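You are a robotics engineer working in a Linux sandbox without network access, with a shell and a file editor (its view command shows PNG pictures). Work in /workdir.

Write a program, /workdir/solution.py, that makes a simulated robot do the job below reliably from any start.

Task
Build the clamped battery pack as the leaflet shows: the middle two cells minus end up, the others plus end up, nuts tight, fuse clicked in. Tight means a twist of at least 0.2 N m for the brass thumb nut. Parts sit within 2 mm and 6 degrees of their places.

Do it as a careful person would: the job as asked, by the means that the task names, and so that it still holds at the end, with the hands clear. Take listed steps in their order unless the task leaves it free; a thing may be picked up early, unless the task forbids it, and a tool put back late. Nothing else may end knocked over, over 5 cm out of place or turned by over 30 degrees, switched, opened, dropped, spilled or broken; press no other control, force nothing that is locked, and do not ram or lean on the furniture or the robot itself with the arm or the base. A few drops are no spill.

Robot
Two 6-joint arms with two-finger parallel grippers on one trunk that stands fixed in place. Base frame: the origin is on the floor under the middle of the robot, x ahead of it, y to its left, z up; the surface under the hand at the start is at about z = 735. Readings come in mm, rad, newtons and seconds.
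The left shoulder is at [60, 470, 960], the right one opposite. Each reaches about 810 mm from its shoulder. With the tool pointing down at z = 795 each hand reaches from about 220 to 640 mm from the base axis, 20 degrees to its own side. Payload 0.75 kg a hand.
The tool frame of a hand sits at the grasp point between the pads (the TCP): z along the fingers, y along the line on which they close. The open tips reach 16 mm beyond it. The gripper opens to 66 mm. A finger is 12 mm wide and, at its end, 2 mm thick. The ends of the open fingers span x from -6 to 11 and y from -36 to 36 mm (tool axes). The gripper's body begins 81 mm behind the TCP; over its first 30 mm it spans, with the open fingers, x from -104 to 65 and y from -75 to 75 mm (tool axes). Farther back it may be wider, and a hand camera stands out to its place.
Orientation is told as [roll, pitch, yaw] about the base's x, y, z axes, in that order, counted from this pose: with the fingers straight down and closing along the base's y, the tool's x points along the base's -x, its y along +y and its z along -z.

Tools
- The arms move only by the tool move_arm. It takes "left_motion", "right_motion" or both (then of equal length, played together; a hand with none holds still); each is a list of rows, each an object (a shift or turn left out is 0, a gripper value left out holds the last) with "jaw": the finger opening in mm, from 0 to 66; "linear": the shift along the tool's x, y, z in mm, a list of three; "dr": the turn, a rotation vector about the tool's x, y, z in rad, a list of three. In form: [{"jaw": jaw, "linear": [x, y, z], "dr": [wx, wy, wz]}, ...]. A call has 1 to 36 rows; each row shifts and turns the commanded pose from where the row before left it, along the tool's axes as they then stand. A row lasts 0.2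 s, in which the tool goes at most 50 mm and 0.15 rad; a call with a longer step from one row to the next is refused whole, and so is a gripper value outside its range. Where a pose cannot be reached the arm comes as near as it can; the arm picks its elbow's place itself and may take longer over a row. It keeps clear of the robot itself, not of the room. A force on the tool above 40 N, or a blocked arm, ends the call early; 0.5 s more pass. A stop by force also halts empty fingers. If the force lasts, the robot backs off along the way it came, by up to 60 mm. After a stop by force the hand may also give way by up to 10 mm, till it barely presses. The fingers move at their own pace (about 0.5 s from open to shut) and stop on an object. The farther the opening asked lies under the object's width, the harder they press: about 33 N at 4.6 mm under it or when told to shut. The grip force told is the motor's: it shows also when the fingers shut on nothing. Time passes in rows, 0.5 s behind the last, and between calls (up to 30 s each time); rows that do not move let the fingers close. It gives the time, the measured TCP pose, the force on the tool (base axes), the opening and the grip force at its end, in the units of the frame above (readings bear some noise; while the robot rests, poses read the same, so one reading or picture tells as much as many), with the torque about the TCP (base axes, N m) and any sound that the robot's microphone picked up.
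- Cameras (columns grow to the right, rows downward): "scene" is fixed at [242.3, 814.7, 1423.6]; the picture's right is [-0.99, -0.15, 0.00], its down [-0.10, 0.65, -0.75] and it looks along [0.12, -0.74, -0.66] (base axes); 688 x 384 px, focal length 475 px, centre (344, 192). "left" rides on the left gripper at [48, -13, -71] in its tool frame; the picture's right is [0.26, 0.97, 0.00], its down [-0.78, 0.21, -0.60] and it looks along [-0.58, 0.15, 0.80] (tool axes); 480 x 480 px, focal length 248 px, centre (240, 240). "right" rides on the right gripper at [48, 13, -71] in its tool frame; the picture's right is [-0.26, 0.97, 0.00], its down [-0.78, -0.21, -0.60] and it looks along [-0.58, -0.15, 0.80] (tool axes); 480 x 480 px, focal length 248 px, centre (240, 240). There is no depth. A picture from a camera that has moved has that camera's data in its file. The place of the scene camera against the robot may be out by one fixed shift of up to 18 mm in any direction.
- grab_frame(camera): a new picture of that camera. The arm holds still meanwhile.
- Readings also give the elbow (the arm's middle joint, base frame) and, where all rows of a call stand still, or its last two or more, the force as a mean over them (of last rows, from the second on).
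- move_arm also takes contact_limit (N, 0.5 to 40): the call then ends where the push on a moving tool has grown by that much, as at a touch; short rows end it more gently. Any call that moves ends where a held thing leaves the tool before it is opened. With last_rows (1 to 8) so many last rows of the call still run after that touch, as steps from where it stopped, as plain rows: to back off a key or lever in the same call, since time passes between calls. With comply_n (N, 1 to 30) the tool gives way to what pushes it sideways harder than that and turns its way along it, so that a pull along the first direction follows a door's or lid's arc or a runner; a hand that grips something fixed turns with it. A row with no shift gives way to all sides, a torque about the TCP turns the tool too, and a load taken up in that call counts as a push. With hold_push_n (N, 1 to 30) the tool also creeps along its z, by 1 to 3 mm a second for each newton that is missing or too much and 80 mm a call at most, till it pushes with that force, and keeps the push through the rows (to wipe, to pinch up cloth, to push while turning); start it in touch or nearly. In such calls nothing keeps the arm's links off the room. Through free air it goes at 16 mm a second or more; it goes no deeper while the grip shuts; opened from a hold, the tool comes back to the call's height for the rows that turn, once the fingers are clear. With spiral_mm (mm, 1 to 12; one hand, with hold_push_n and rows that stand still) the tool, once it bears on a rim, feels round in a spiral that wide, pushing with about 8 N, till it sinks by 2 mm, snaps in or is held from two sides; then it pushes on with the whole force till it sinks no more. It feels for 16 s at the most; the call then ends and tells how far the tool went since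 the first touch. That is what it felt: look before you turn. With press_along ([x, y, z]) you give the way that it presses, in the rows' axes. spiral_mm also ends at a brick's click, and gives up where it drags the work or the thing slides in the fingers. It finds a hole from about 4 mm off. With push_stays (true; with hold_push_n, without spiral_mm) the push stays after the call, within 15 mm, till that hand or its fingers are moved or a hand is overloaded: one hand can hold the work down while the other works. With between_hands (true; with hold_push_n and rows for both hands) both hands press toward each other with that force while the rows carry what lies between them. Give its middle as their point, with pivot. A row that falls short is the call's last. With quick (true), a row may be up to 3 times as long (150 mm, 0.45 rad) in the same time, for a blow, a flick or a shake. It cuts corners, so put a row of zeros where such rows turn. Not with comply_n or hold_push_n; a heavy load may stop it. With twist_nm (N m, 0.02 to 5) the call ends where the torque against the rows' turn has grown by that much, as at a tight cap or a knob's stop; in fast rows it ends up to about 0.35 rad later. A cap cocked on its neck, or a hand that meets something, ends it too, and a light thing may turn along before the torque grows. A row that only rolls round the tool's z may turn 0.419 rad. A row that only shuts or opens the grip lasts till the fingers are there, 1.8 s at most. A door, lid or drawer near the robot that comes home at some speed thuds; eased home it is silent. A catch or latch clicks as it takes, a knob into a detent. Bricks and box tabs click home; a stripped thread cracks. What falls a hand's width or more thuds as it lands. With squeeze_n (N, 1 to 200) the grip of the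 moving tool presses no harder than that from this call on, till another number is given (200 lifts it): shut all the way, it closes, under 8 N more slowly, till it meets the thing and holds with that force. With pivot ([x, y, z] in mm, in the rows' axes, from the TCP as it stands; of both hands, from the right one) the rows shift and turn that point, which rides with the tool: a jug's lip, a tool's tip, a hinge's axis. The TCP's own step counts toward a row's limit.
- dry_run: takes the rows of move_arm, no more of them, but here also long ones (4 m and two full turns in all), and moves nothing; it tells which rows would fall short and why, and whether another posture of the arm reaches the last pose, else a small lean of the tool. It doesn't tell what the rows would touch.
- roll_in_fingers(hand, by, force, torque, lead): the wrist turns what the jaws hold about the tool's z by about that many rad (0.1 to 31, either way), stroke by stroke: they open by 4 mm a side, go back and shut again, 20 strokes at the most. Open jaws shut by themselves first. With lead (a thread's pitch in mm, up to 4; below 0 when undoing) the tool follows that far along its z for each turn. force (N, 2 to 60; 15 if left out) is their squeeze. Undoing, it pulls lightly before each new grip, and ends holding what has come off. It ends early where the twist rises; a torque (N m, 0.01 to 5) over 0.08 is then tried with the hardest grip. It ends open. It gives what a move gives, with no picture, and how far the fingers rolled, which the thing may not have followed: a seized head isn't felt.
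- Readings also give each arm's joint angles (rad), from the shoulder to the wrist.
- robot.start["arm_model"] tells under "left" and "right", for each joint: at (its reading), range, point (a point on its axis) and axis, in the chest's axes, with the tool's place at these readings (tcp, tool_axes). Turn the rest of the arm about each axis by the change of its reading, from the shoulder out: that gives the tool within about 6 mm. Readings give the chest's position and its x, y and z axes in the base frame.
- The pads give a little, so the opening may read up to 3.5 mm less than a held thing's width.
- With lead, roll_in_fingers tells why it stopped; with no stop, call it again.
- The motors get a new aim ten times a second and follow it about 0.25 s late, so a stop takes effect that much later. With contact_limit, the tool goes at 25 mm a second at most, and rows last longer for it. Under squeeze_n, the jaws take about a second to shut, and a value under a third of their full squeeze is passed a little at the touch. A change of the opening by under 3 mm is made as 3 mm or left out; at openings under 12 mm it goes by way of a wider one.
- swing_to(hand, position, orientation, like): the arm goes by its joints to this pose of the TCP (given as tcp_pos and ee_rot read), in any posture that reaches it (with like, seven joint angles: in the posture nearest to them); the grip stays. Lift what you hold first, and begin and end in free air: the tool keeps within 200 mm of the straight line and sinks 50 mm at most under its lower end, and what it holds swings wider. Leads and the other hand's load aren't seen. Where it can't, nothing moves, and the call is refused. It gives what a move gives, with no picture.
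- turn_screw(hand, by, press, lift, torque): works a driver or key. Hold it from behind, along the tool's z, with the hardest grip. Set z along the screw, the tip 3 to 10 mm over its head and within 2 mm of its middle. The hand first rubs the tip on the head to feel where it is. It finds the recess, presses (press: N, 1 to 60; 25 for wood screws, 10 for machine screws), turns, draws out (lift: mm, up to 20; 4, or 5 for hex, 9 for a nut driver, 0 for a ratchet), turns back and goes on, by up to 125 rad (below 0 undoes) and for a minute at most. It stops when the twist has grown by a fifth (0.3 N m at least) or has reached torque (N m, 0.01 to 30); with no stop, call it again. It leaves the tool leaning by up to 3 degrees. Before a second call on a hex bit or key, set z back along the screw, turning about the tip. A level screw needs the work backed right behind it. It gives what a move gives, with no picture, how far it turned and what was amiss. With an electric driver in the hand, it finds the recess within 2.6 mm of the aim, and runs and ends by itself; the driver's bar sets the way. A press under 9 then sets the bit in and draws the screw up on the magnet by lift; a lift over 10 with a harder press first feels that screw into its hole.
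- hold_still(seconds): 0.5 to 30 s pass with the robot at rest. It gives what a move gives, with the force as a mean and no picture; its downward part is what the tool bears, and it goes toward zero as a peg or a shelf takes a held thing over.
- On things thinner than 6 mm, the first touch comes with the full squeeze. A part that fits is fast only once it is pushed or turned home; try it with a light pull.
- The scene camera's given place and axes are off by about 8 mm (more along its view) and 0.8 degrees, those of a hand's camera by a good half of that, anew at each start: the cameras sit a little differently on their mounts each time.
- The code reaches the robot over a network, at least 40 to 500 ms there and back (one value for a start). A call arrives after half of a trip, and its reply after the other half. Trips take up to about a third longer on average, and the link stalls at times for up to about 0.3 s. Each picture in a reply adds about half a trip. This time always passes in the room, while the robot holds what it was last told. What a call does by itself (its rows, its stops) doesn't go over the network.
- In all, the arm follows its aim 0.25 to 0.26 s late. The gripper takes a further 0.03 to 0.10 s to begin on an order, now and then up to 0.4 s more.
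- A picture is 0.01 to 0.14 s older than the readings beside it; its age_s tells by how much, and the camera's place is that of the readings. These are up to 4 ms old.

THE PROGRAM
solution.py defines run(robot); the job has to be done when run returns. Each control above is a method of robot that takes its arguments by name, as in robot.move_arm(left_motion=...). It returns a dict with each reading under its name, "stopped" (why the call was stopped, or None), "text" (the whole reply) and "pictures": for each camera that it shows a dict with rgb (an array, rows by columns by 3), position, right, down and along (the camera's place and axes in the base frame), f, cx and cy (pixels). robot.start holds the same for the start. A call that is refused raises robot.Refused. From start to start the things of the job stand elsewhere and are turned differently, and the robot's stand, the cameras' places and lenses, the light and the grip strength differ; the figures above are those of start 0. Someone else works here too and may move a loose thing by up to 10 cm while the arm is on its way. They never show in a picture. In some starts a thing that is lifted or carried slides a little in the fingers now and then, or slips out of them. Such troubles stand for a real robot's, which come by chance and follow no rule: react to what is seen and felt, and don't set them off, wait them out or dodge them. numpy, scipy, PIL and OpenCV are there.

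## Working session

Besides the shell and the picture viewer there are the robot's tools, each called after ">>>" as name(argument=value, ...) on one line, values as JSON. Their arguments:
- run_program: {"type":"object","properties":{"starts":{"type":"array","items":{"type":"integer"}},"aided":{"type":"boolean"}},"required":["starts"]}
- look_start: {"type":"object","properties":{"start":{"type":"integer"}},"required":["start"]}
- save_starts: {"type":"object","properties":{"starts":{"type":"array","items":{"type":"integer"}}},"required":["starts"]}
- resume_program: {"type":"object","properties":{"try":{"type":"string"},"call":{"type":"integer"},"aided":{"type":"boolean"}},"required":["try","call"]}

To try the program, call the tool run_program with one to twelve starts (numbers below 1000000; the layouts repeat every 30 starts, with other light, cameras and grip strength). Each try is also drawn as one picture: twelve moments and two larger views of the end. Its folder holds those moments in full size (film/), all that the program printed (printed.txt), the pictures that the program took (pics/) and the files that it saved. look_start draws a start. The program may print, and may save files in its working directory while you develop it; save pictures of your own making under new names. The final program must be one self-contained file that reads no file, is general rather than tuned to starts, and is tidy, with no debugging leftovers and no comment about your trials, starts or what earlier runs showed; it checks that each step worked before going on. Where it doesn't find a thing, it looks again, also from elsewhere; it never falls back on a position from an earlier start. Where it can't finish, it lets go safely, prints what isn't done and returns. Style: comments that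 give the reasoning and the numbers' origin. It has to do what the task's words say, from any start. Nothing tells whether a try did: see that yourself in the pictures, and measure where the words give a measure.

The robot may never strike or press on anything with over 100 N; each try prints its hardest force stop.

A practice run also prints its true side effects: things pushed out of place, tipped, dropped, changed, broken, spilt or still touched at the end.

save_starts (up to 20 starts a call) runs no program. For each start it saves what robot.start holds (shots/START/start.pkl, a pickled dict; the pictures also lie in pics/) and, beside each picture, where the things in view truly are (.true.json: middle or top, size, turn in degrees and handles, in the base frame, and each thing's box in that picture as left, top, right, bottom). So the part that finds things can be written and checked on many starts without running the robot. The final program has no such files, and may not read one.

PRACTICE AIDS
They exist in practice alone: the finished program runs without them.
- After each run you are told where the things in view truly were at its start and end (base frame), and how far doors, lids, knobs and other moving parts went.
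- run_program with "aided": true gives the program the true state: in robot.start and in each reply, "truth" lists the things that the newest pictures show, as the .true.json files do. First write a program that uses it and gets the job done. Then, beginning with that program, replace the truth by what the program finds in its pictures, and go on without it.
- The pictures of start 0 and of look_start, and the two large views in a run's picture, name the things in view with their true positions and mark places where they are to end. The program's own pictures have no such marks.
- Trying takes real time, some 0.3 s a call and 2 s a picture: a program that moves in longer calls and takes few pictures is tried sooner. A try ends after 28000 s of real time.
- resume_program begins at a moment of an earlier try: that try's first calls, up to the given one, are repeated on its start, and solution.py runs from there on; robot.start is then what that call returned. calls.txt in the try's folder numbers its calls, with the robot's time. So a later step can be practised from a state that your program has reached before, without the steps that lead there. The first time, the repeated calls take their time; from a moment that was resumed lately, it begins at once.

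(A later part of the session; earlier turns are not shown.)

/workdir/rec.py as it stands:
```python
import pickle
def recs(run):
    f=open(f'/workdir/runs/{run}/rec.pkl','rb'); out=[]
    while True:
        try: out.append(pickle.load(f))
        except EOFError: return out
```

>>> run_program(starts=[121,124,125,128,130,131,132,134,135,136,138,140], aided=true)

```text
start 121: the program ran to its end; ended at 1459 s after 853 calls; force stops 0; side effects: none; picture: runs/040_start121/film.png
truly, at the start (base frame, mm): pack base middle [434.0, -117.0, 786.0], turned 9.0 degrees; narrow copper plate middle [290.0, 205.0, 749.0], turned -90.0 degrees; wide copper plate middle [290.0, 155.0, 749.0], turned -90.0 degrees; wide copper plate middle [290.0, 87.0, 749.0], turned -90.0 degrees; narrow copper plate middle [290.0, 33.0, 749.0], turned -90.0 degrees; lower cell frame middle [421.0, 156.0, 741.0], turned 75.0 degrees; pack cell middle [313.0, -244.0, 771.0], turned -100.0 degrees; pack cell middle [347.0, -293.0, 771.0], turned -100.0 degrees; pack cell middle [299.0, -327.0, 771.0], turned -100.0 degrees; pack cell middle [354.0, -251.0, 771.0], turned -100.0 degrees; pack cell middle [306.0, -286.0, 771.0], turned -100.0 degrees; pack cell middle [340.0, -334.0, 771.0], turned -100.0 degrees; spacer sleeve middle [552.0, -204.0, 758.0], turned 13.0 degrees; spacer sleeve middle [468.0, -196.0, 758.0], turned -167.0 degrees; upper cell frame middle [582.0, 50.0, 740.0], turned -67.0 degrees; terminal plate middle [606.0, -115.0, 744.0], turned -1.0 degrees
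truly, at the end (base frame, mm): pack base middle [292.0, -79.0, 786.0], turned -92.0 degrees; lower cell frame middle [293.0, -79.0, 755.0], turned -92.0 degrees; upper cell frame middle [293.0, -79.0, 811.0], turned -92.0 degrees; terminal plate middle [293.0, -80.0, 827.0], turned -92.0 degrees; brass thumb nut middle [294.0, -29.0, 833.0], turned 76.0 degrees; yellow fuse middle [293.0, -79.0, 842.0], turned -92.0 degrees; cell block middle [327.0, -289.0, 746.0], turned -100.0 degrees; fuse stand middle [438.0, -305.0, 742.0], turned -72.0 degrees; plate rest middle [290.0, 115.0, 741.0], turned 0.0 degrees; copper penlight middle [535.0, -490.0, 745.0], turned -87.0 degrees; swab tube middle [365.0, 275.0, 773.0], turned -90.0 degrees; blue shipping box left front ear middle [354.0, -589.0, 736.0], turned to -0.0 degrees (shut 90.0, open 0.0); colour filter middle [297.0, 310.0, 751.0], turned -90.0 degrees; blue shipping box left side middle [441.0, -589.0, 736.0], turned to 0.0 degrees (shut 90.0, open 0.0); lens spray middle [365.0, 340.0, 779.0], turned -90.0 degrees
truly, parts that move: blue shipping box left front ear turns from 90 (shut) to 0 (open) degrees: -0 at the start, -0 to -0 on the way, -0 at the end; blue shipping box left side turns from 90 (shut) to 0 (open) degrees: 0 at the start, 0 to 0 on the way, 0 at the end
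wall 1946 calls 853 cpu 103 285

start 124: the program ran to its end; ended at 1409 s after 824 calls; force stops 0; side effects: none; picture: runs/040_start124/film.png
truly, at the start (base frame, mm): pack base middle [424.0, -23.0, 786.0], turned -84.0 degrees; narrow copper plate middle [319.0, 286.0, 749.0], turned -82.0 degrees; wide copper plate middle [326.0, 236.0, 749.0], turned -82.0 degrees; wide copper plate middle [336.0, 169.0, 749.0], turned -82.0 degrees; narrow copper plate middle [344.0, 115.0, 749.0], turned -82.0 degrees; lower cell frame middle [428.0, 245.0, 741.0], turned -85.0 degrees; pack cell middle [404.0, -152.0, 771.0], turned -108.0 degrees; pack cell middle [431.0, -205.0, 771.0], turned -108.0 degrees; pack cell middle [378.0, -232.0, 771.0], turned -108.0 degrees; pack cell middle [444.0, -165.0, 771.0], turned -108.0 degrees; pack cell middle [391.0, -192.0, 771.0], turned -108.0 degrees; pack cell middle [418.0, -245.0, 771.0], turned -108.0 degrees; spacer sleeve middle [547.0, -192.0, 758.0], turned 11.0 degrees; spacer sleeve middle [293.0, -194.0, 758.0], turned -130.0 degrees; upper cell frame middle [556.0, 190.0, 740.0], turned -91.0 degrees; terminal plate middle [580.0, 40.0, 744.0], turned -116.0 degrees
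truly, at the end (base frame, mm): pack base middle [315.0, -14.0, 786.0], turned -93.0 degrees; lower cell frame middle [316.0, -14.0, 755.0], turned 87.0 degrees; spacer sleeve middle [313.0, -63.0, 784.0], turned 74.0 degrees; upper cell frame middle [316.0, -14.0, 811.0], turned -93.0 degrees; terminal plate middle [315.0, -15.0, 827.0], turned -92.0 degrees; brass thumb nut middle [313.0, -64.0, 832.0], turned 175.0 degrees; brass thumb nut middle [317.0, 36.0, 833.0], turned 22.0 degrees; yellow fuse middle [315.0, -15.0, 842.0], turned -93.0 degrees; plate rest middle [332.0, 196.0, 741.0], turned 8.0 degrees; cell block middle [411.0, -198.0, 746.0], turned -108.0 degrees; swab tube middle [365.0, 375.0, 773.0], turned -90.0 degrees
wall 1900 calls 824 cpu 109 285

start 125: the program ran to its end; ended at 1733 s after 812 calls; force stops 0; side effects: none; picture: runs/040_start125/film.png
truly, at the start (base frame, mm): pack base middle [297.0, 8.0, 786.0], turned 103.0 degrees; narrow copper plate middle [304.0, 308.0, 749.0], turned -94.0 degrees; wide copper plate middle [301.0, 258.0, 749.0], turned -94.0 degrees; wide copper plate middle [296.0, 190.0, 749.0], turned -94.0 degrees; narrow copper plate middle [293.0, 136.0, 749.0], turned -94.0 degrees; lower cell frame middle [486.0, 13.0, 741.0], turned -83.0 degrees; pack cell middle [347.0, -127.0, 771.0], turned -86.0 degrees; pack cell middle [392.0, -165.0, 771.0], turned -86.0 degrees; pack cell middle [353.0, -210.0, 771.0], turned -86.0 degrees; pack cell middle [389.0, -123.0, 771.0], turned -86.0 degrees; pack cell middle [350.0, -169.0, 771.0], turned -86.0 degrees; pack cell middle [395.0, -207.0, 771.0], turned -86.0 degrees; spacer sleeve middle [647.0, -179.0, 758.0],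 turned 177.0 degrees; spacer sleeve middle [420.0, -38.0, 758.0], turned -74.0 degrees; upper cell frame middle [448.0, 220.0, 740.0], turned -72.0 degrees; terminal plate middle [600.0, 54.0, 744.0], turned 63.0 degrees
truly, at the end (base frame, mm): pack base middle [297.0, 10.0, 786.0], turned 101.0 degrees; lower cell frame middle [297.0, 10.0, 755.0], turned -80.0 degrees; pack cell middle [313.0, -12.0, 781.0], turned -54.0 degrees; pack cell middle [289.0, -16.0, 781.0], turned -146.0 degrees; spacer sleeve middle [306.0, -39.0, 784.0], turned 149.0 degrees; upper cell frame middle [297.0, 10.0, 811.0], turned 101.0 degrees; terminal plate middle [296.0, 10.0, 827.0], turned 101.0 degrees; brass thumb nut middle [307.0, -39.0, 833.0], turned -130.0 degrees; brass thumb nut middle [287.0, 59.0, 833.0], turned -12.0 degrees; yellow fuse middle [296.0, 10.0, 843.0], turned -80.0 degrees; cell block middle [372.0, -166.0, 746.0], turned -85.0 degrees; fuse stand middle [505.0, -255.0, 742.0], turned -90.0 degrees; plate rest middle [298.0, 218.0, 741.0], turned -4.0 degrees; copper penlight middle [535.0, -390.0, 745.0], turned -87.0 degrees; blue shipping box left front ear middle [354.0, -489.0, 736.0], turned to -0.0 degrees (shut 90.0, open 0.0); blue shipping box left side middle [441.0, -489.0, 736.0], turned to 0.0 degrees (shut 90.0, open 0.0)
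truly, parts that move: blue shipping box left front ear turns from 90 (shut) to 0 (open) degrees: -0 at the start, -0 to -0 on the way, -0 at the end; blue shipping box left side turns from 90 (shut) to 0 (open) degrees: 0 at the start, 0 to 0 on the way, 0 at the end
460  NOT SEATED narrow plate into the upper frame
wall 2277 calls 812 cpu 123 282

start 128: the program ran to its end; ended at 1379 s after 789 calls; force stops 0; side effects: none; picture: runs/040_start128/film.png
truly, at the start (base frame, mm): pack base middle [335.0, 66.0, 786.0], turned -166.0 degrees; narrow copper plate middle [287.0, 363.0, 749.0], turned -94.0 degrees; wide copper plate middle [284.0, 314.0, 749.0], turned -94.0 degrees; wide copper plate middle [280.0, 246.0, 749.0], turned -94.0 degrees; narrow copper plate middle [276.0, 192.0, 749.0], turned -94.0 degrees; lower cell frame middle [372.0, 223.0, 741.0], turned -97.0 degrees; pack cell middle [298.0, -85.0, 771.0], turned -80.0 degrees; pack cell middle [346.0, -119.0, 771.0], turned -80.0 degrees; pack cell middle [312.0, -167.0, 771.0], turned -80.0 degrees; pack cell middle [339.0, -77.0, 771.0], turned -80.0 degrees; pack cell middle [305.0, -126.0, 771.0], turned -80.0 degrees; pack cell middle [354.0, -160.0, 771.0], turned -80.0 degrees; spacer sleeve middle [620.0, -169.0, 758.0], turned -135.0 degrees; spacer sleeve middle [463.0, 152.0, 758.0], turned -24.0 degrees; upper cell frame middle [498.0, 286.0, 740.0], turned -119.0 degrees; terminal plate middle [507.0, 49.0, 744.0], turned 169.0 degrees
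truly, at the end (base frame, mm): pack base middle [288.0, 17.0, 786.0], turned 89.0 degrees; lower cell frame middle [288.0, 17.0, 755.0], turned -90.0 degrees; spacer sleeve middle [288.0, -32.0, 784.0], turned -79.0 degrees; upper cell frame middle [288.0, 17.0, 811.0], turned 89.0 degrees; terminal plate middle [287.0, 17.0, 827.0], turned 89.0 degrees; brass thumb nut middle [289.0, 67.0, 833.0], turned 78.0 degrees; brass thumb nut middle [287.0, -33.0, 833.0], turned -156.0 degrees; yellow fuse middle [287.0, 17.0, 843.0], turned -91.0 degrees; plate rest middle [281.0, 274.0, 741.0], turned -4.0 degrees; cell block middle [326.0, -122.0, 746.0], turned -80.0 degrees; swab tube middle [365.0, 425.0, 773.0], turned -90.0 degrees; fuse stand middle [565.0, -102.0, 742.0], turned -85.0 degrees; colour filter middle [297.0, 460.0, 751.0], turned -90.0 degrees; lens spray middle [365.0, 490.0, 779.0], turned -90.0 degrees
wall 1904 calls 789 cpu 113 283

start 130: the program ran to its end; ended at 421 s after 153 calls; force stops 0; side effects: none; picture: runs/040_start130/film.png
truly, at the start (base frame, mm): pack base middle [429.0, -85.0, 786.0], turned 4.0 degrees; narrow copper plate middle [373.0, 288.0, 749.0], turned -109.0 degrees; wide copper plate middle [357.0, 241.0, 749.0], turned -109.0 degrees; wide copper plate middle [334.0, 177.0, 749.0], turned -109.0 degrees; narrow copper plate middle [316.0, 126.0, 749.0], turned -109.0 degrees; lower cell frame middle [371.0, 17.0, 741.0], turned 159.0 degrees; pack cell middle [353.0, -161.0, 771.0], turned -89.0 degrees; pack cell middle [396.0, -202.0, 771.0], turned -89.0 degrees; pack cell middle [355.0, -245.0, 771.0], turned -89.0 degrees; pack cell middle [395.0, -160.0, 771.0], turned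 -89.0 degrees; pack cell middle [354.0, -203.0, 771.0], turned -89.0 degrees; pack cell middle [397.0, -244.0, 771.0], turned -89.0 degrees; spacer sleeve middle [607.0, -124.0, 758.0], turned 35.0 degrees; spacer sleeve middle [537.0, -145.0, 758.0], turned -88.0 degrees; upper cell frame middle [492.0, 221.0, 740.0], turned -88.0 degrees; terminal plate middle [598.0, 256.0, 744.0], turned 92.0 degrees
truly, at the end (base frame, mm): pack base middle [429.0, -85.0, 786.0], turned 4.0 degrees; narrow copper plate middle [373.0, 288.0, 749.0], turned -109.0 degrees; wide copper plate middle [357.0, 241.0, 749.0], turned -109.0 degrees; wide copper plate middle [334.0, 177.0, 749.0], turned -109.0 degrees; pack cell middle [396.0, -202.0, 771.0], turned -89.0 degrees; pack cell middle [355.0, -245.0, 771.0], turned -89.0 degrees; pack cell middle [397.0, -244.0, 771.0], turned -89.0 degrees; spacer sleeve middle [607.0, -124.0, 758.0], turned 35.0 degrees; spacer sleeve middle [537.0, -145.0, 758.0], turned -88.0 degrees; upper cell frame middle [492.0, 221.0, 740.0], turned -88.0 degrees; terminal plate middle [598.0, 256.0, 744.0], turned 92.0 degrees; brass thumb nut middle [567.0, 5.0, 742.0], turned -84.0 degrees; brass thumb nut middle [486.0, -170.0, 742.0], turned -76.0 degrees; yellow fuse middle [581.0, -249.0, 756.0], turned -82.0 degrees; swab tube middle [365.0, 375.0, 773.0], turned -90.0 degrees; optics care case middle [515.0, 500.0, 747.0], turned -90.0 degrees
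62  SEARCH narrow plate
91  SEARCH cell
153 FAIL -2 Lost('the cell is nowhere to be seen')
wall 572 calls 153 cpu 72 303

start 131: the program ran to its end; ended at 1666 s after 958 calls; force stops 0; side effects: none; picture: runs/040_start131/film.png
truly, at the start (base frame, mm): pack base middle [402.0, 33.0, 786.0], turned -179.0 degrees; narrow copper plate middle [309.0, 361.0, 749.0], turned -90.0 degrees; wide copper plate middle [309.0, 311.0, 749.0], turned -90.0 degrees; wide copper plate middle [308.0, 243.0, 749.0], turned -90.0 degrees; narrow copper plate middle [308.0, 189.0, 749.0], turned -90.0 degrees; lower cell frame middle [404.0, 337.0, 741.0], turned 85.0 degrees; pack cell middle [285.0, -44.0, 771.0], turned -94.0 degrees; pack cell middle [324.0, -89.0, 771.0], turned -94.0 degrees; pack cell middle [280.0, -128.0, 771.0], turned -94.0 degrees; pack cell middle [327.0, -47.0, 771.0], turned -94.0 degrees; pack cell middle [282.0, -86.0, 771.0], turned -94.0 degrees; pack cell middle [322.0, -131.0, 771.0], turned -94.0 degrees; spacer sleeve middle [530.0, 222.0, 758.0], turned 34.0 degrees; spacer sleeve middle [354.0, 126.0, 758.0], turned -29.0 degrees; upper cell frame middle [507.0, 338.0, 740.0], turned -109.0 degrees; terminal plate middle [556.0, 101.0, 744.0], turned -23.0 degrees
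truly, at the end (base frame, mm): pack base middle [305.0, 74.0, 786.0], turned 96.0 degrees; lower cell frame middle [305.0, 73.0, 755.0], turned 96.0 degrees; spacer sleeve middle [310.0, 24.0, 784.0], turned -28.0 degrees; spacer sleeve middle [300.0, 123.0, 784.0], turned 64.0 degrees; upper cell frame middle [304.0, 73.0, 811.0], turned 96.0 degrees; terminal plate middle [304.0, 74.0, 827.0], turned 96.0 degrees; brass thumb nut middle [310.0, 24.0, 833.0], turned -10.0 degrees; brass thumb nut middle [300.0, 124.0, 832.0], turned 15.0 degrees; yellow fuse middle [304.0, 74.0, 843.0], turned -84.0 degrees; cell block middle [304.0, -88.0, 746.0], turned -94.0 degrees; fuse stand middle [495.0, -59.0, 742.0], turned -97.0 degrees; copper penlight middle [535.0, -290.0, 745.0], turned -87.0 degrees; plate rest middle [309.0, 271.0, 741.0], turned 0.0 degrees; blue shipping box left front ear middle [354.0, -389.0, 736.0], turned to -0.0 degrees (shut 90.0, open 0.0); blue shipping box left side middle [441.0, -389.0, 736.0], turned to 0.0 degrees (shut 90.0, open 0.0); blue shipping box left back ear middle [527.0, -390.0, 736.0], turned to 0.0 degrees (shut 90.0, open 0.0)
truly, parts that move: blue shipping box left front ear turns from 90 (shut) to 0 (open) degrees: -0 at the start, -0 to -0 on the way, -0 at the end; blue shipping box left side turns from 90 (shut) to 0 (open) degrees: 0 at the start, 0 to 0 on the way, 0 at the end; blue shipping box left back ear turns from 90 (shut) to 0 (open) degrees: 0 at the start, 0 to 0 on the way, 0 at the end
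70  RECOVER the left arm stopped in row 5 (left hand): the held thing left the tool; the commanded pos
Trouble: the left arm stopped in row 5 (left hand): the held thing left the tool; the commanded pose is now the measured one.
70  SEARCH base
92  SEARCH narrow plate
153  NOT SEATED narrow plate into the base
wall 2172 calls 958 cpu 121 287

start 132: the program ran to its end; ended at 1679 s after 901 calls; force stops 0; side effects: none; picture: runs/040_start132/film.png
truly, at the start (base frame, mm): pack base middle [279.0, 22.0, 786.0], turned -88.0 degrees; narrow copper plate middle [322.0, 309.0, 749.0], turned -97.0 degrees; wide copper plate middle [316.0, 259.0, 749.0], turned -97.0 degrees; wide copper plate middle [308.0, 192.0, 749.0], turned -97.0 degrees; narrow copper plate middle [301.0, 138.0, 749.0], turned -97.0 degrees; lower cell frame middle [428.0, 199.0, 741.0], turned -80.0 degrees; pack cell middle [430.0, -78.0, 771.0], turned -117.0 degrees; pack cell middle [449.0, -135.0, 771.0], turned -117.0 degrees; pack cell middle [393.0, -153.0, 771.0], turned -117.0 degrees; pack cell middle [468.0, -97.0, 771.0], turned -117.0 degrees; pack cell middle [412.0, -116.0, 771.0], turned -117.0 degrees; pack cell middle [430.0, -172.0, 771.0], turned -117.0 degrees; spacer sleeve middle [448.0, -7.0, 758.0], turned 10.0 degrees; spacer sleeve middle [337.0, -77.0, 758.0], turned -15.0 degrees; upper cell frame middle [556.0, 226.0, 740.0], turned -106.0 degrees; terminal plate middle [494.0, 66.0, 744.0], turned -2.0 degrees
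truly, at the end (base frame, mm): pack base middle [279.0, 27.0, 786.0], turned -87.0 degrees; lower cell frame middle [280.0, 27.0, 755.0], turned -87.0 degrees; pack cell middle [266.0, 51.0, 781.0], turned -81.0 degrees; spacer sleeve middle [277.0, 76.0, 784.0], turned -41.0 degrees; spacer sleeve middle [282.0, -24.0, 784.0], turned 11.0 degrees; upper cell frame middle [280.0, 27.0, 811.0], turned -87.0 degrees; terminal plate middle [280.0, 27.0, 827.0], turned -87.0 degrees; brass thumb nut middle [277.0, 77.0, 833.0], turned 165.0 degrees; brass thumb nut middle [282.0, -23.0, 833.0], turned -173.0 degrees; yellow fuse middle [280.0, 27.0, 843.0], turned -87.0 degrees; plate rest middle [311.0, 219.0, 741.0], turned -7.0 degrees; cell block middle [431.0, -125.0, 746.0], turned -116.0 degrees; swab tube middle [365.0, 375.0, 773.0], turned -90.0 degrees; colour filter middle [297.0, 410.0, 751.0], turned -90.0 degrees; fuse stand middle [505.0, -255.0, 742.0], turned -90.0 degrees; lens spray middle [365.0, 440.0, 779.0], turned -90.0 degrees
499  NOT SEATED wide plate into the upper frame
838  SEARCH fuse
wall 2213 calls 901 cpu 132 286

start 134: the program ran to its end; ended at 1799 s after 858 calls; force stops 0; side effects: none; picture: runs/040_start134/film.png
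truly, at the start (base frame, mm): pack base middle [531.0, -2.0, 786.0], turned -103.0 degrees; narrow copper plate middle [338.0, 310.0, 749.0], turned -102.0 degrees; wide copper plate middle [327.0, 262.0, 749.0], turned -102.0 degrees; wide copper plate middle [313.0, 195.0, 749.0], turned -102.0 degrees; narrow copper plate middle [301.0, 142.0, 749.0], turned -102.0 degrees; lower cell frame middle [617.0, 260.0, 741.0], turned 94.0 degrees; pack cell middle [315.0, -128.0, 771.0], turned -93.0 degrees; pack cell middle [355.0, -172.0, 771.0], turned -93.0 degrees; pack cell middle [311.0, -212.0, 771.0], turned -93.0 degrees; pack cell middle [357.0, -130.0, 771.0], turned -93.0 degrees; pack cell middle [313.0, -170.0, 771.0], turned -93.0 degrees; pack cell middle [353.0, -214.0, 771.0], turned -93.0 degrees; spacer sleeve middle [423.0, 187.0, 758.0], turned 30.0 degrees; spacer sleeve middle [592.0, -243.0, 758.0], turned -100.0 degrees; upper cell frame middle [533.0, 189.0, 740.0], turned -82.0 degrees; terminal plate middle [383.0, 13.0, 744.0], turned 37.0 degrees
truly, at the end (base frame, mm): pack base middle [302.0, 2.0, 786.0], turned -91.0 degrees; lower cell frame middle [303.0, 3.0, 755.0], turned 89.0 degrees; pack cell middle [292.0, 27.0, 781.0], turned -59.0 degrees; pack cell middle [316.0, 26.0, 781.0], turned -26.0 degrees; spacer sleeve middle [304.0, 52.0, 784.0], turned -21.0 degrees; spacer sleeve middle [302.0, -47.0, 784.0], turned 60.0 degrees; upper cell frame middle [303.0, 2.0, 811.0], turned -91.0 degrees; terminal plate middle [303.0, 1.0, 827.0], turned -91.0 degrees; brass thumb nut middle [301.0, -48.0, 832.0], turned 77.0 degrees; brass thumb nut middle [303.0, 52.0, 833.0], turned -132.0 degrees; yellow fuse middle [303.0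, 1.0, 843.0], turned -91.0 degrees; cell block middle [334.0, -171.0, 746.0], turned -93.0 degrees; plate rest middle [319.0, 222.0, 741.0], turned -12.0 degrees; fuse stand middle [579.0, -158.0, 742.0], turned -124.0 degrees; swab tube middle [365.0, 375.0, 773.0], turned -90.0 degrees; colour filter middle [297.0, 410.0, 751.0], turned -90.0 degrees
wall 2260 calls 858 cpu 115 287

start 135: the program ran to its end; ended at 1683 s after 892 calls; force stops 0; side effects: none; picture: runs/040_start135/film.png
truly, at the start (base frame, mm): pack base middle [462.0, 99.0, 786.0], turned -179.0 degrees; narrow copper plate middle [294.0, 395.0, 749.0], turned -83.0 degrees; wide copper plate middle [300.0, 346.0, 749.0], turned -83.0 degrees; wide copper plate middle [308.0, 278.0, 749.0], turned -83.0 degrees; narrow copper plate middle [314.0, 224.0, 749.0], turned -83.0 degrees; lower cell frame middle [284.0, 83.0, 741.0], turned 90.0 degrees; pack cell middle [360.0, -25.0, 771.0], turned -102.0 degrees; pack cell middle [393.0, -75.0, 771.0], turned -102.0 degrees; pack cell middle [343.0, -107.0, 771.0], turned -102.0 degrees; pack cell middle [401.0, -34.0, 771.0], turned -102.0 degrees; pack cell middle [351.0, -66.0, 771.0], turned -102.0 degrees; pack cell middle [384.0, -116.0, 771.0], turned -102.0 degrees; spacer sleeve middle [282.0, -87.0, 758.0], turned -180.0 degrees; spacer sleeve middle [371.0, 213.0, 758.0], turned 161.0 degrees; upper cell frame middle [465.0, 305.0, 740.0], turned -127.0 degrees; terminal plate middle [580.0, 137.0, 744.0], turned -102.0 degrees
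truly, at the end (base frame, mm): pack base middle [310.0, 57.0, 786.0], turned 65.0 degrees; lower cell frame middle [310.0, 57.0, 755.0], turned -115.0 degrees; pack cell middle [289.0, 41.0, 781.0], turned -59.0 degrees; pack cell middle [310.0, 84.0, 781.0], turned -127.0 degrees; pack cell middle [299.0, 62.0, 781.0], turned -59.0 degrees; spacer sleeve middle [331.0, 102.0, 784.0], turned 140.0 degrees; spacer sleeve middle [290.0, 12.0, 784.0], turned 90.0 degrees; upper cell frame middle [310.0, 57.0, 811.0], turned 65.0 degrees; terminal plate middle [310.0, 57.0, 827.0], turned 65.0 degrees; brass thumb nut middle [290.0, 11.0, 833.0], turned -173.0 degrees; brass thumb nut middle [331.0, 102.0, 833.0], turned 23.0 degrees; yellow fuse middle [310.0, 57.0, 843.0], turned -116.0 degrees; cell block middle [372.0, -70.0, 746.0], turned -102.0 degrees; copper penlight middle [535.0, -290.0, 745.0], turned -87.0 degrees; fuse stand middle [612.0, -140.0, 742.0], turned -106.0 degrees; plate rest middle [304.0, 306.0, 741.0], turned 7.0 degrees
wall 2203 calls 892 cpu 128 282

start 136: the program ran to its end; ended at 1603 s after 839 calls; force stops 0; side effects: none; picture: runs/040_start136/film.png
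truly, at the start (base frame, mm): pack base middle [402.0, 87.0, 786.0], turned -162.0 degrees; narrow copper plate middle [339.0, 389.0, 749.0], turned -88.0 degrees; wide copper plate middle [340.0, 339.0, 749.0], turned -88.0 degrees; wide copper plate middle [342.0, 271.0, 749.0], turned -88.0 degrees; narrow copper plate middle [344.0, 217.0, 749.0], turned -88.0 degrees; lower cell frame middle [429.0, 259.0, 741.0], turned -87.0 degrees; pack cell middle [338.0, -69.0, 771.0], turned -95.0 degrees; pack cell middle [376.0, -115.0, 771.0], turned -95.0 degrees; pack cell middle [330.0, -153.0, 771.0], turned -95.0 degrees; pack cell middle [379.0, -73.0, 771.0], turned -95.0 degrees; pack cell middle [334.0, -111.0, 771.0], turned -95.0 degrees; pack cell middle [372.0, -156.0, 771.0], turned -95.0 degrees; spacer sleeve middle [297.0, -10.0, 758.0], turned 126.0 degrees; spacer sleeve middle [485.0, -95.0, 758.0], turned 84.0 degrees; upper cell frame middle [545.0, 297.0, 740.0], turned -104.0 degrees; terminal plate middle [557.0, 95.0, 744.0], turned -97.0 degrees
truly, at the end (base frame, mm): pack base middle [348.0, 43.0, 786.0], turned -90.0 degrees; lower cell frame middle [349.0, 43.0, 755.0], turned -90.0 degrees; pack cell middle [336.0, 68.0, 781.0], turned -138.0 degrees; pack cell middle [337.0, 19.0, 781.0], turned -74.0 degrees; pack cell middle [337.0, 44.0, 781.0], turned -118.0 degrees; spacer sleeve middle [349.0, 93.0, 784.0], turned 30.0 degrees; spacer sleeve middle [349.0, -6.0, 784.0], turned 133.0 degrees; upper cell frame middle [349.0, 43.0, 811.0], turned -90.0 degrees; terminal plate middle [349.0, 43.0, 827.0], turned -90.0 degrees; brass thumb nut middle [349.0, 93.0, 833.0], turned -168.0 degrees; brass thumb nut middle [348.0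, -7.0, 833.0], turned -58.0 degrees; yellow fuse middle [349.0, 43.0, 843.0], turned 90.0 degrees; cell block middle [355.0, -113.0, 746.0], turned -95.0 degrees; fuse stand middle [453.0, -153.0, 742.0], turned -89.0 degrees; plate rest middle [342.0, 299.0, 741.0], turned 2.0 degrees; copper penlight middle [535.0, -290.0, 745.0], turned -87.0 degrees
546  SEARCH nut
wall 2112 calls 839 cpu 126 282

start 138: the program ran to its end; ended at 1593 s after 918 calls; force stops 0; side effects: none; picture: runs/040_start138/film.png
truly, at the start (base frame, mm): pack base middle [331.0, 78.0, 786.0], turned -16.0 degrees; narrow copper plate middle [283.0, 391.0, 749.0], turned -76.0 degrees; wide copper plate middle [295.0, 342.0, 749.0], turned -76.0 degrees; wide copper plate middle [312.0, 276.0, 749.0], turned -76.0 degrees; narrow copper plate middle [325.0, 224.0, 749.0], turned -76.0 degrees; lower cell frame middle [589.0, 251.0, 741.0], turned 94.0 degrees; pack cell middle [319.0, -62.0, 771.0], turned -94.0 degrees; pack cell middle [358.0, -107.0, 771.0], turned -94.0 degrees; pack cell middle [313.0, -146.0, 771.0], turned -94.0 degrees; pack cell middle [361.0, -65.0, 771.0], turned -94.0 degrees; pack cell middle [316.0, -104.0, 771.0], turned -94.0 degrees; pack cell middle [354.0, -149.0, 771.0], turned -94.0 degrees; spacer sleeve middle [263.0, 0.0, 758.0], turned 101.0 degrees; spacer sleeve middle [360.0, 155.0, 758.0], turned 32.0 degrees; upper cell frame middle [476.0, 279.0, 740.0], turned -119.0 degrees; terminal plate middle [497.0, 101.0, 744.0], turned 146.0 degrees
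truly, at the end (base frame, mm): pack base middle [324.0, 55.0, 786.0], turned -90.0 degrees; lower cell frame middle [324.0, 55.0, 755.0], turned -90.0 degrees; pack cell middle [312.0, 31.0, 781.0], turned -72.0 degrees; pack cell middle [336.0, 31.0, 781.0], turned -140.0 degrees; spacer sleeve middle [323.0, 5.0, 784.0], turned 13.0 degrees; upper cell frame middle [324.0, 55.0, 811.0], turned -90.0 degrees; terminal plate middle [324.0, 55.0, 827.0], turned -90.0 degrees; brass thumb nut middle [324.0, 105.0, 833.0], turned -130.0 degrees; brass thumb nut middle [324.0, 5.0, 833.0], turned 168.0 degrees; yellow fuse middle [324.0, 54.0, 843.0], turned 90.0 degrees; plate rest middle [305.0, 303.0, 741.0], turned 14.0 degrees; cell block middle [337.0, -106.0, 746.0], turned -94.0 degrees; fuse stand middle [453.0, -108.0, 742.0], turned -105.0 degrees; colour filter middle [297.0, 510.0, 751.0], turned -90.0 degrees; grease pot middle [297.0, 580.0, 753.0], turned -90.0 degrees
537  RECOVER the left arm stopped in row 6 (left hand): the held thing left the tool; the commanded pos
Trouble: the left arm stopped in row 6 (left hand): the held thing left the tool; the commanded pose is now the measured one.
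543  SEARCH terminal plate
wall 2073 calls 918 cpu 129 284

start 140: the program ran to its end; ended at 1532 s after 834 calls; force stops 0; side effects: none; picture: runs/040_start140/film.png
truly, at the start (base frame, mm): pack base middle [381.0, 89.0, 786.0], turned 153.0 degrees; narrow copper plate middle [374.0, 371.0, 749.0], turned -104.0 degrees; wide copper plate middle [362.0, 323.0, 749.0], turned -104.0 degrees; wide copper plate middle [346.0, 256.0, 749.0], turned -104.0 degrees; narrow copper plate middle [333.0, 204.0, 749.0], turned -104.0 degrees; lower cell frame middle [476.0, 285.0, 741.0], turned -82.0 degrees; pack cell middle [335.0, -57.0, 771.0], turned -74.0 degrees; pack cell middle [387.0, -86.0, 771.0], turned -74.0 degrees; pack cell middle [358.0, -137.0, 771.0], turned -74.0 degrees; pack cell middle [376.0, -45.0, 771.0], turned -74.0 degrees; pack cell middle [347.0, -97.0, 771.0], turned -74.0 degrees; pack cell middle [399.0, -126.0, 771.0], turned -74.0 degrees; spacer sleeve middle [543.0, 4.0, 758.0], turned 124.0 degrees; spacer sleeve middle [500.0, -101.0, 758.0], turned -101.0 degrees; upper cell frame middle [606.0, 278.0, 740.0], turned -84.0 degrees; terminal plate middle [580.0, 105.0, 744.0], turned -89.0 degrees
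truly, at the end (base frame, mm): pack base middle [343.0, 67.0, 786.0], turned 90.0 degrees; lower cell frame middle [344.0, 67.0, 755.0], turned -90.0 degrees; pack cell middle [355.0, 91.0, 781.0], turned -81.0 degrees; pack cell middle [331.0, 91.0, 781.0], turned -73.0 degrees; spacer sleeve middle [343.0, 117.0, 784.0], turned 67.0 degrees; spacer sleeve middle [343.0, 16.0, 784.0], turned -59.0 degrees; upper cell frame middle [343.0, 67.0, 811.0], turned 90.0 degrees; terminal plate middle [342.0, 67.0, 827.0], turned 90.0 degrees; brass thumb nut middle [343.0, 117.0, 832.0], turned -46.0 degrees; brass thumb nut middle [343.0, 17.0, 833.0], turned 154.0 degrees; yellow fuse middle [342.0, 67.0, 842.0], turned 92.0 degrees; cell block middle [367.0, -91.0, 746.0], turned -74.0 degrees; plate rest middle [353.0, 284.0, 741.0], turned -14.0 degrees; swab tube middle [415.0, 425.0, 773.0], turned -90.0 degrees; fuse stand middle [555.0, -205.0, 742.0], turned -90.0 degrees; colour filter middle [347.0, 460.0, 751.0], turned -90.0 degrees
wall 2168 calls 834 cpu 136 287
```

```bash
cd /workdir && export OMP_NUM_THREADS=1 OPENBLAS_NUM_THREADS=1; python3 chk.py 040 | cut -c1-220; for s in 121 124 125 128 131 132 134 135 136 138 140; do echo == $s; grep -E "twist|TIGHT" runs/040_start$s/log.txt | grep -v -E "twist [45]\.[0-9]+ -?[0-9]+ F" | cut -c12-200; done; cat runs/040_start130/log.txt | cut -c1-200 | head -30
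```

```text
040_start121 brass (-50, 0, 833) unseen; yellow(0, 0, 843) unseen
040_start124 brass (-50, 0, 833) unseen; yellow(0, 0, 843) unseen
040_start125 brass (-50, 0, 833) unseen; brass (50, 0, 833) unseen; yellow(0, 0, 843) unseen
040_start128 brass (-50, 0, 833) unseen; brass (50, 0, 833) unseen; yellow(0, 0, 843) unseen
040_start130 narrow(-24, 0, 747) unseen; narrow(24, 0, 816) unseen; wide c(12, 0, 747) unseen; wide c(-12, 0, 816) unseen; lower (0, 0, 755) unseen; pack c(0, -12, 781) unseen; pack c(0, 12, 781) unseen; pack c(-24, -12,
040_start131 brass (-50, 0, 833) unseen; brass (50, 0, 833) unseen; yellow(0, 0, 843) unseen
040_start132 brass (-50, 0, 833) unseen; brass (50, 0, 833) unseen; yellow(0, 0, 843) unseen
040_start134 brass (-50, 0, 833) unseen; brass (50, 0, 833) unseen; yellow(0, 0, 843) unseen
040_start135 brass (-50, 0, 833) unseen; brass (50, 0, 833) unseen; yellow(0, 0, 843) unseen
040_start136 brass (-50, 0, 833) unseen; brass (50, 0, 833) unseen; yellow(0, 0, 843) unseen
040_start138 brass (-50, 0, 833) unseen; brass (50, 0, 833) unseen; yellow(0, 0, 843) unseen
040_start140 brass (-50, 0, 833) unseen; brass (50, 0, 833) unseen; yellow(0, 0, 843) unseen
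== 121
   twist 5.14 7 8 3 8 3 7 4 13 10 6 9 13 10 6 7 14 10 7 5 17 14 20 19 16 27 26 F [1.,0.,10.] [-2.7,2.3,-1.1]
   twist 0.96 24 14 22 33 34 F [1.,1.,10.] [-0.1,-3.9,-1.3]
   twist 0.97 19 21 26 31 36 F [-5.,8.,5.] [-3.1,1.6,-0.]
 TIGHT 0.31
== 124
   twist 5.13 2 3 9 4 4 0 10 2 4 6 8 6 4 7 6 8 7 11 13 11 8 14 16 19 21 27 F [-0.,0.,7.] [-3.6,2.3,-1.4]
   twist 0.96 22 14 19 31 33 F [2.,2.,9.] [0.4,-3.7,-0.9]
   twist 0.96 11 22 23 36 37 F [-1.,1.,7.] [-3.1,0.8,-0.8]
 TIGHT 0.31
== 125
   twist 4.33 1 7 3 3 -1 3 6 3 4 5 4 4 9 5 10 11 14 23 22 31 18 41 F [3.,8.,9.] [-9.2,3.3,-1.7]
   twist 1.57 19 20 17 24 26 25 31 31 F [3.,-7.,6.] [-0.4,1.1,-0.4]
 TIGHT 0.31
== 128
   twist 4.14 9 3 7 5 6 -2 6 7 5 6 6 8 8 11 18 24 26 36 23 18 36 F [0.,1.,7.] [-8.1,1.6,-1.2]
   twist 1.56 22 20 25 27 27 30 32 32 F [-0.,1.,6.] [-4.,3.8,-0.2]
 TIGHT 0.32
== 131
   twist 5.13 9 7 5 5 4 10 11 10 4 12 8 6 5 4 8 9 12 8 3 6 11 12 19 17 23 28 F [-0.,-1.,5.] [3.6,1.9,-1.2]
   twist 1.15 27 35 28 12 30 47 F [1.,-1.,2.] [-1.5,2.4,-0.8]
   twist 1.16 22 25 11 26 35 36 F [1.,4.,7.] [-1.4,-2.1,-1.]
 TIGHT 0.35
== 132
   twist 4.54 -3 5 5 0 0 -2 4 6 1 4 8 3 8 9 4 15 8 14 26 32 26 14 16 F [7.,-8.,7.] [9.1,3.7,-1.3]
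   twist 0.57 15 30 41 F [-1.,0.,6.] [-2.1,0.2,-0.6]
   twist 1.36 11 12 20 23 27 31 31 F [0.,2.,11.] [0.4,-4.5,-1.1]
 TIGHT 0.31
== 134
   twist 5.13 6 8 4 14 9 5 3 3 2 4 7 7 13 16 11 9 13 8 18 14 1 15 18 17 25 16 F [1.,0.,9.] [-2.7,2.1,-1.3]
   twist 0.57 28 32 31 F [-0.,-1.,9.] [0.4,-2.2,-0.5]
   twist 1.37 16 18 21 33 28 12 31 F [-6.,7.,10.] [-8.2,2.8,-0.2]
 TIGHT 0.31
== 135
   twist 4.72 5 3 6 4 2 6 5 6 1 7 3 9 7 12 14 18 24 26 26 21 22 27 28 37 F [3.,12.,7.] [-9.,6.7,-1.7]
   twist 0.77 33 18 28 34 F [4.,3.,2.] [6.1,-4.1,0.]
   twist 1.56 17 20 28 10 22 24 33 33 F [-0.,1.,2.] [-1.3,2.7,-0.8]
 TIGHT 0.29
== 136
   twist 3.94 10 2 2 4 7 4 2 9 8 6 3 4 4 5 7 14 17 18 32 31 F [2.,1.,7.] [3.2,8.2,-1.3]
   twist 1.76 -5 12 21 20 22 24 31 28 32 F [-1.,-1.,8.] [-2.6,-5.2,-1.1]
 TIGHT 0.31
== 138
   twist 3.73 8 7 5 2 3 6 0 4 4 9 6 8 1 8 10 23 22 34 38 F [1.,0.,9.] [2.3,7.2,-0.8]
   twist 1.56 18 21 22 23 24 30 31 31 F [5.,9.,12.] [-1.3,-3.9,-0.5]
 TIGHT 0.31
== 140
   twist 5.13 3 1 2 6 0 8 7 5 6 10 2 7 9 14 1 13 2 9 8 7 15 13 26 21 13 25 F [-3.,4.,4.] [4.,3.5,-1.5]
   twist 1.38 8 15 30 34 25 23 8 F [-8.,5.,8.] [-10.,0.1,-0.9]
   twist 2.95 8 16 21 23 12 11 27 21 12 22 27 18 4 21 28 F [2.,2.,7.] [-8.2,-6.5,-4.5]
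   twist 0.78 27 28 16 21 F [11.,12.,9.] [6.6,-4.1,-0.5]
 TIGHT 0.27
   0      0 STEP -2  wall 0 cpu 0
   5      9   grip 20.00 19.50
   7     11   grip 35.00 34.60
   9     12   grip 50.00 50.40
  36     70   grip 20.00 20.00
  38     72   grip 35.00 35.10
  40     73   grip 50.00 50.20
  62    110  SEARCH narrow plate
  91    234  SEARCH cell
 119    320  FORGET cell [400.8,-197.2,771.6]
 153    421 FAIL -2 Lost('the cell is nowhere to be seen')
Traceback (most recent call last):
  File "solution.py", line 2444, in run
    dostep(job,k)
    ~~~~~~^^^^^^^
  File "solution.py", line 2428, in dostep
    else: job.survey() if k==-2 else job.place_base() if k==-1 else job.withdraw() if k==19 else job.do(TASKS[:min(k,17)+1])
          ~~~~~~~~~~^^
  File "solution.py", line 1725, in survey
    self.search(shape)
    ~~~~~~~~~~~^^^^^^^
  File "solution.py", line 2393, in g
    r=f(s,*a,**k)
  File "solution.py", line 1754, in search
    raise Lost(f'the {shape.name} is nowhere to be seen')
<run_path>.Lost: the cell is nowhere to be seen
```

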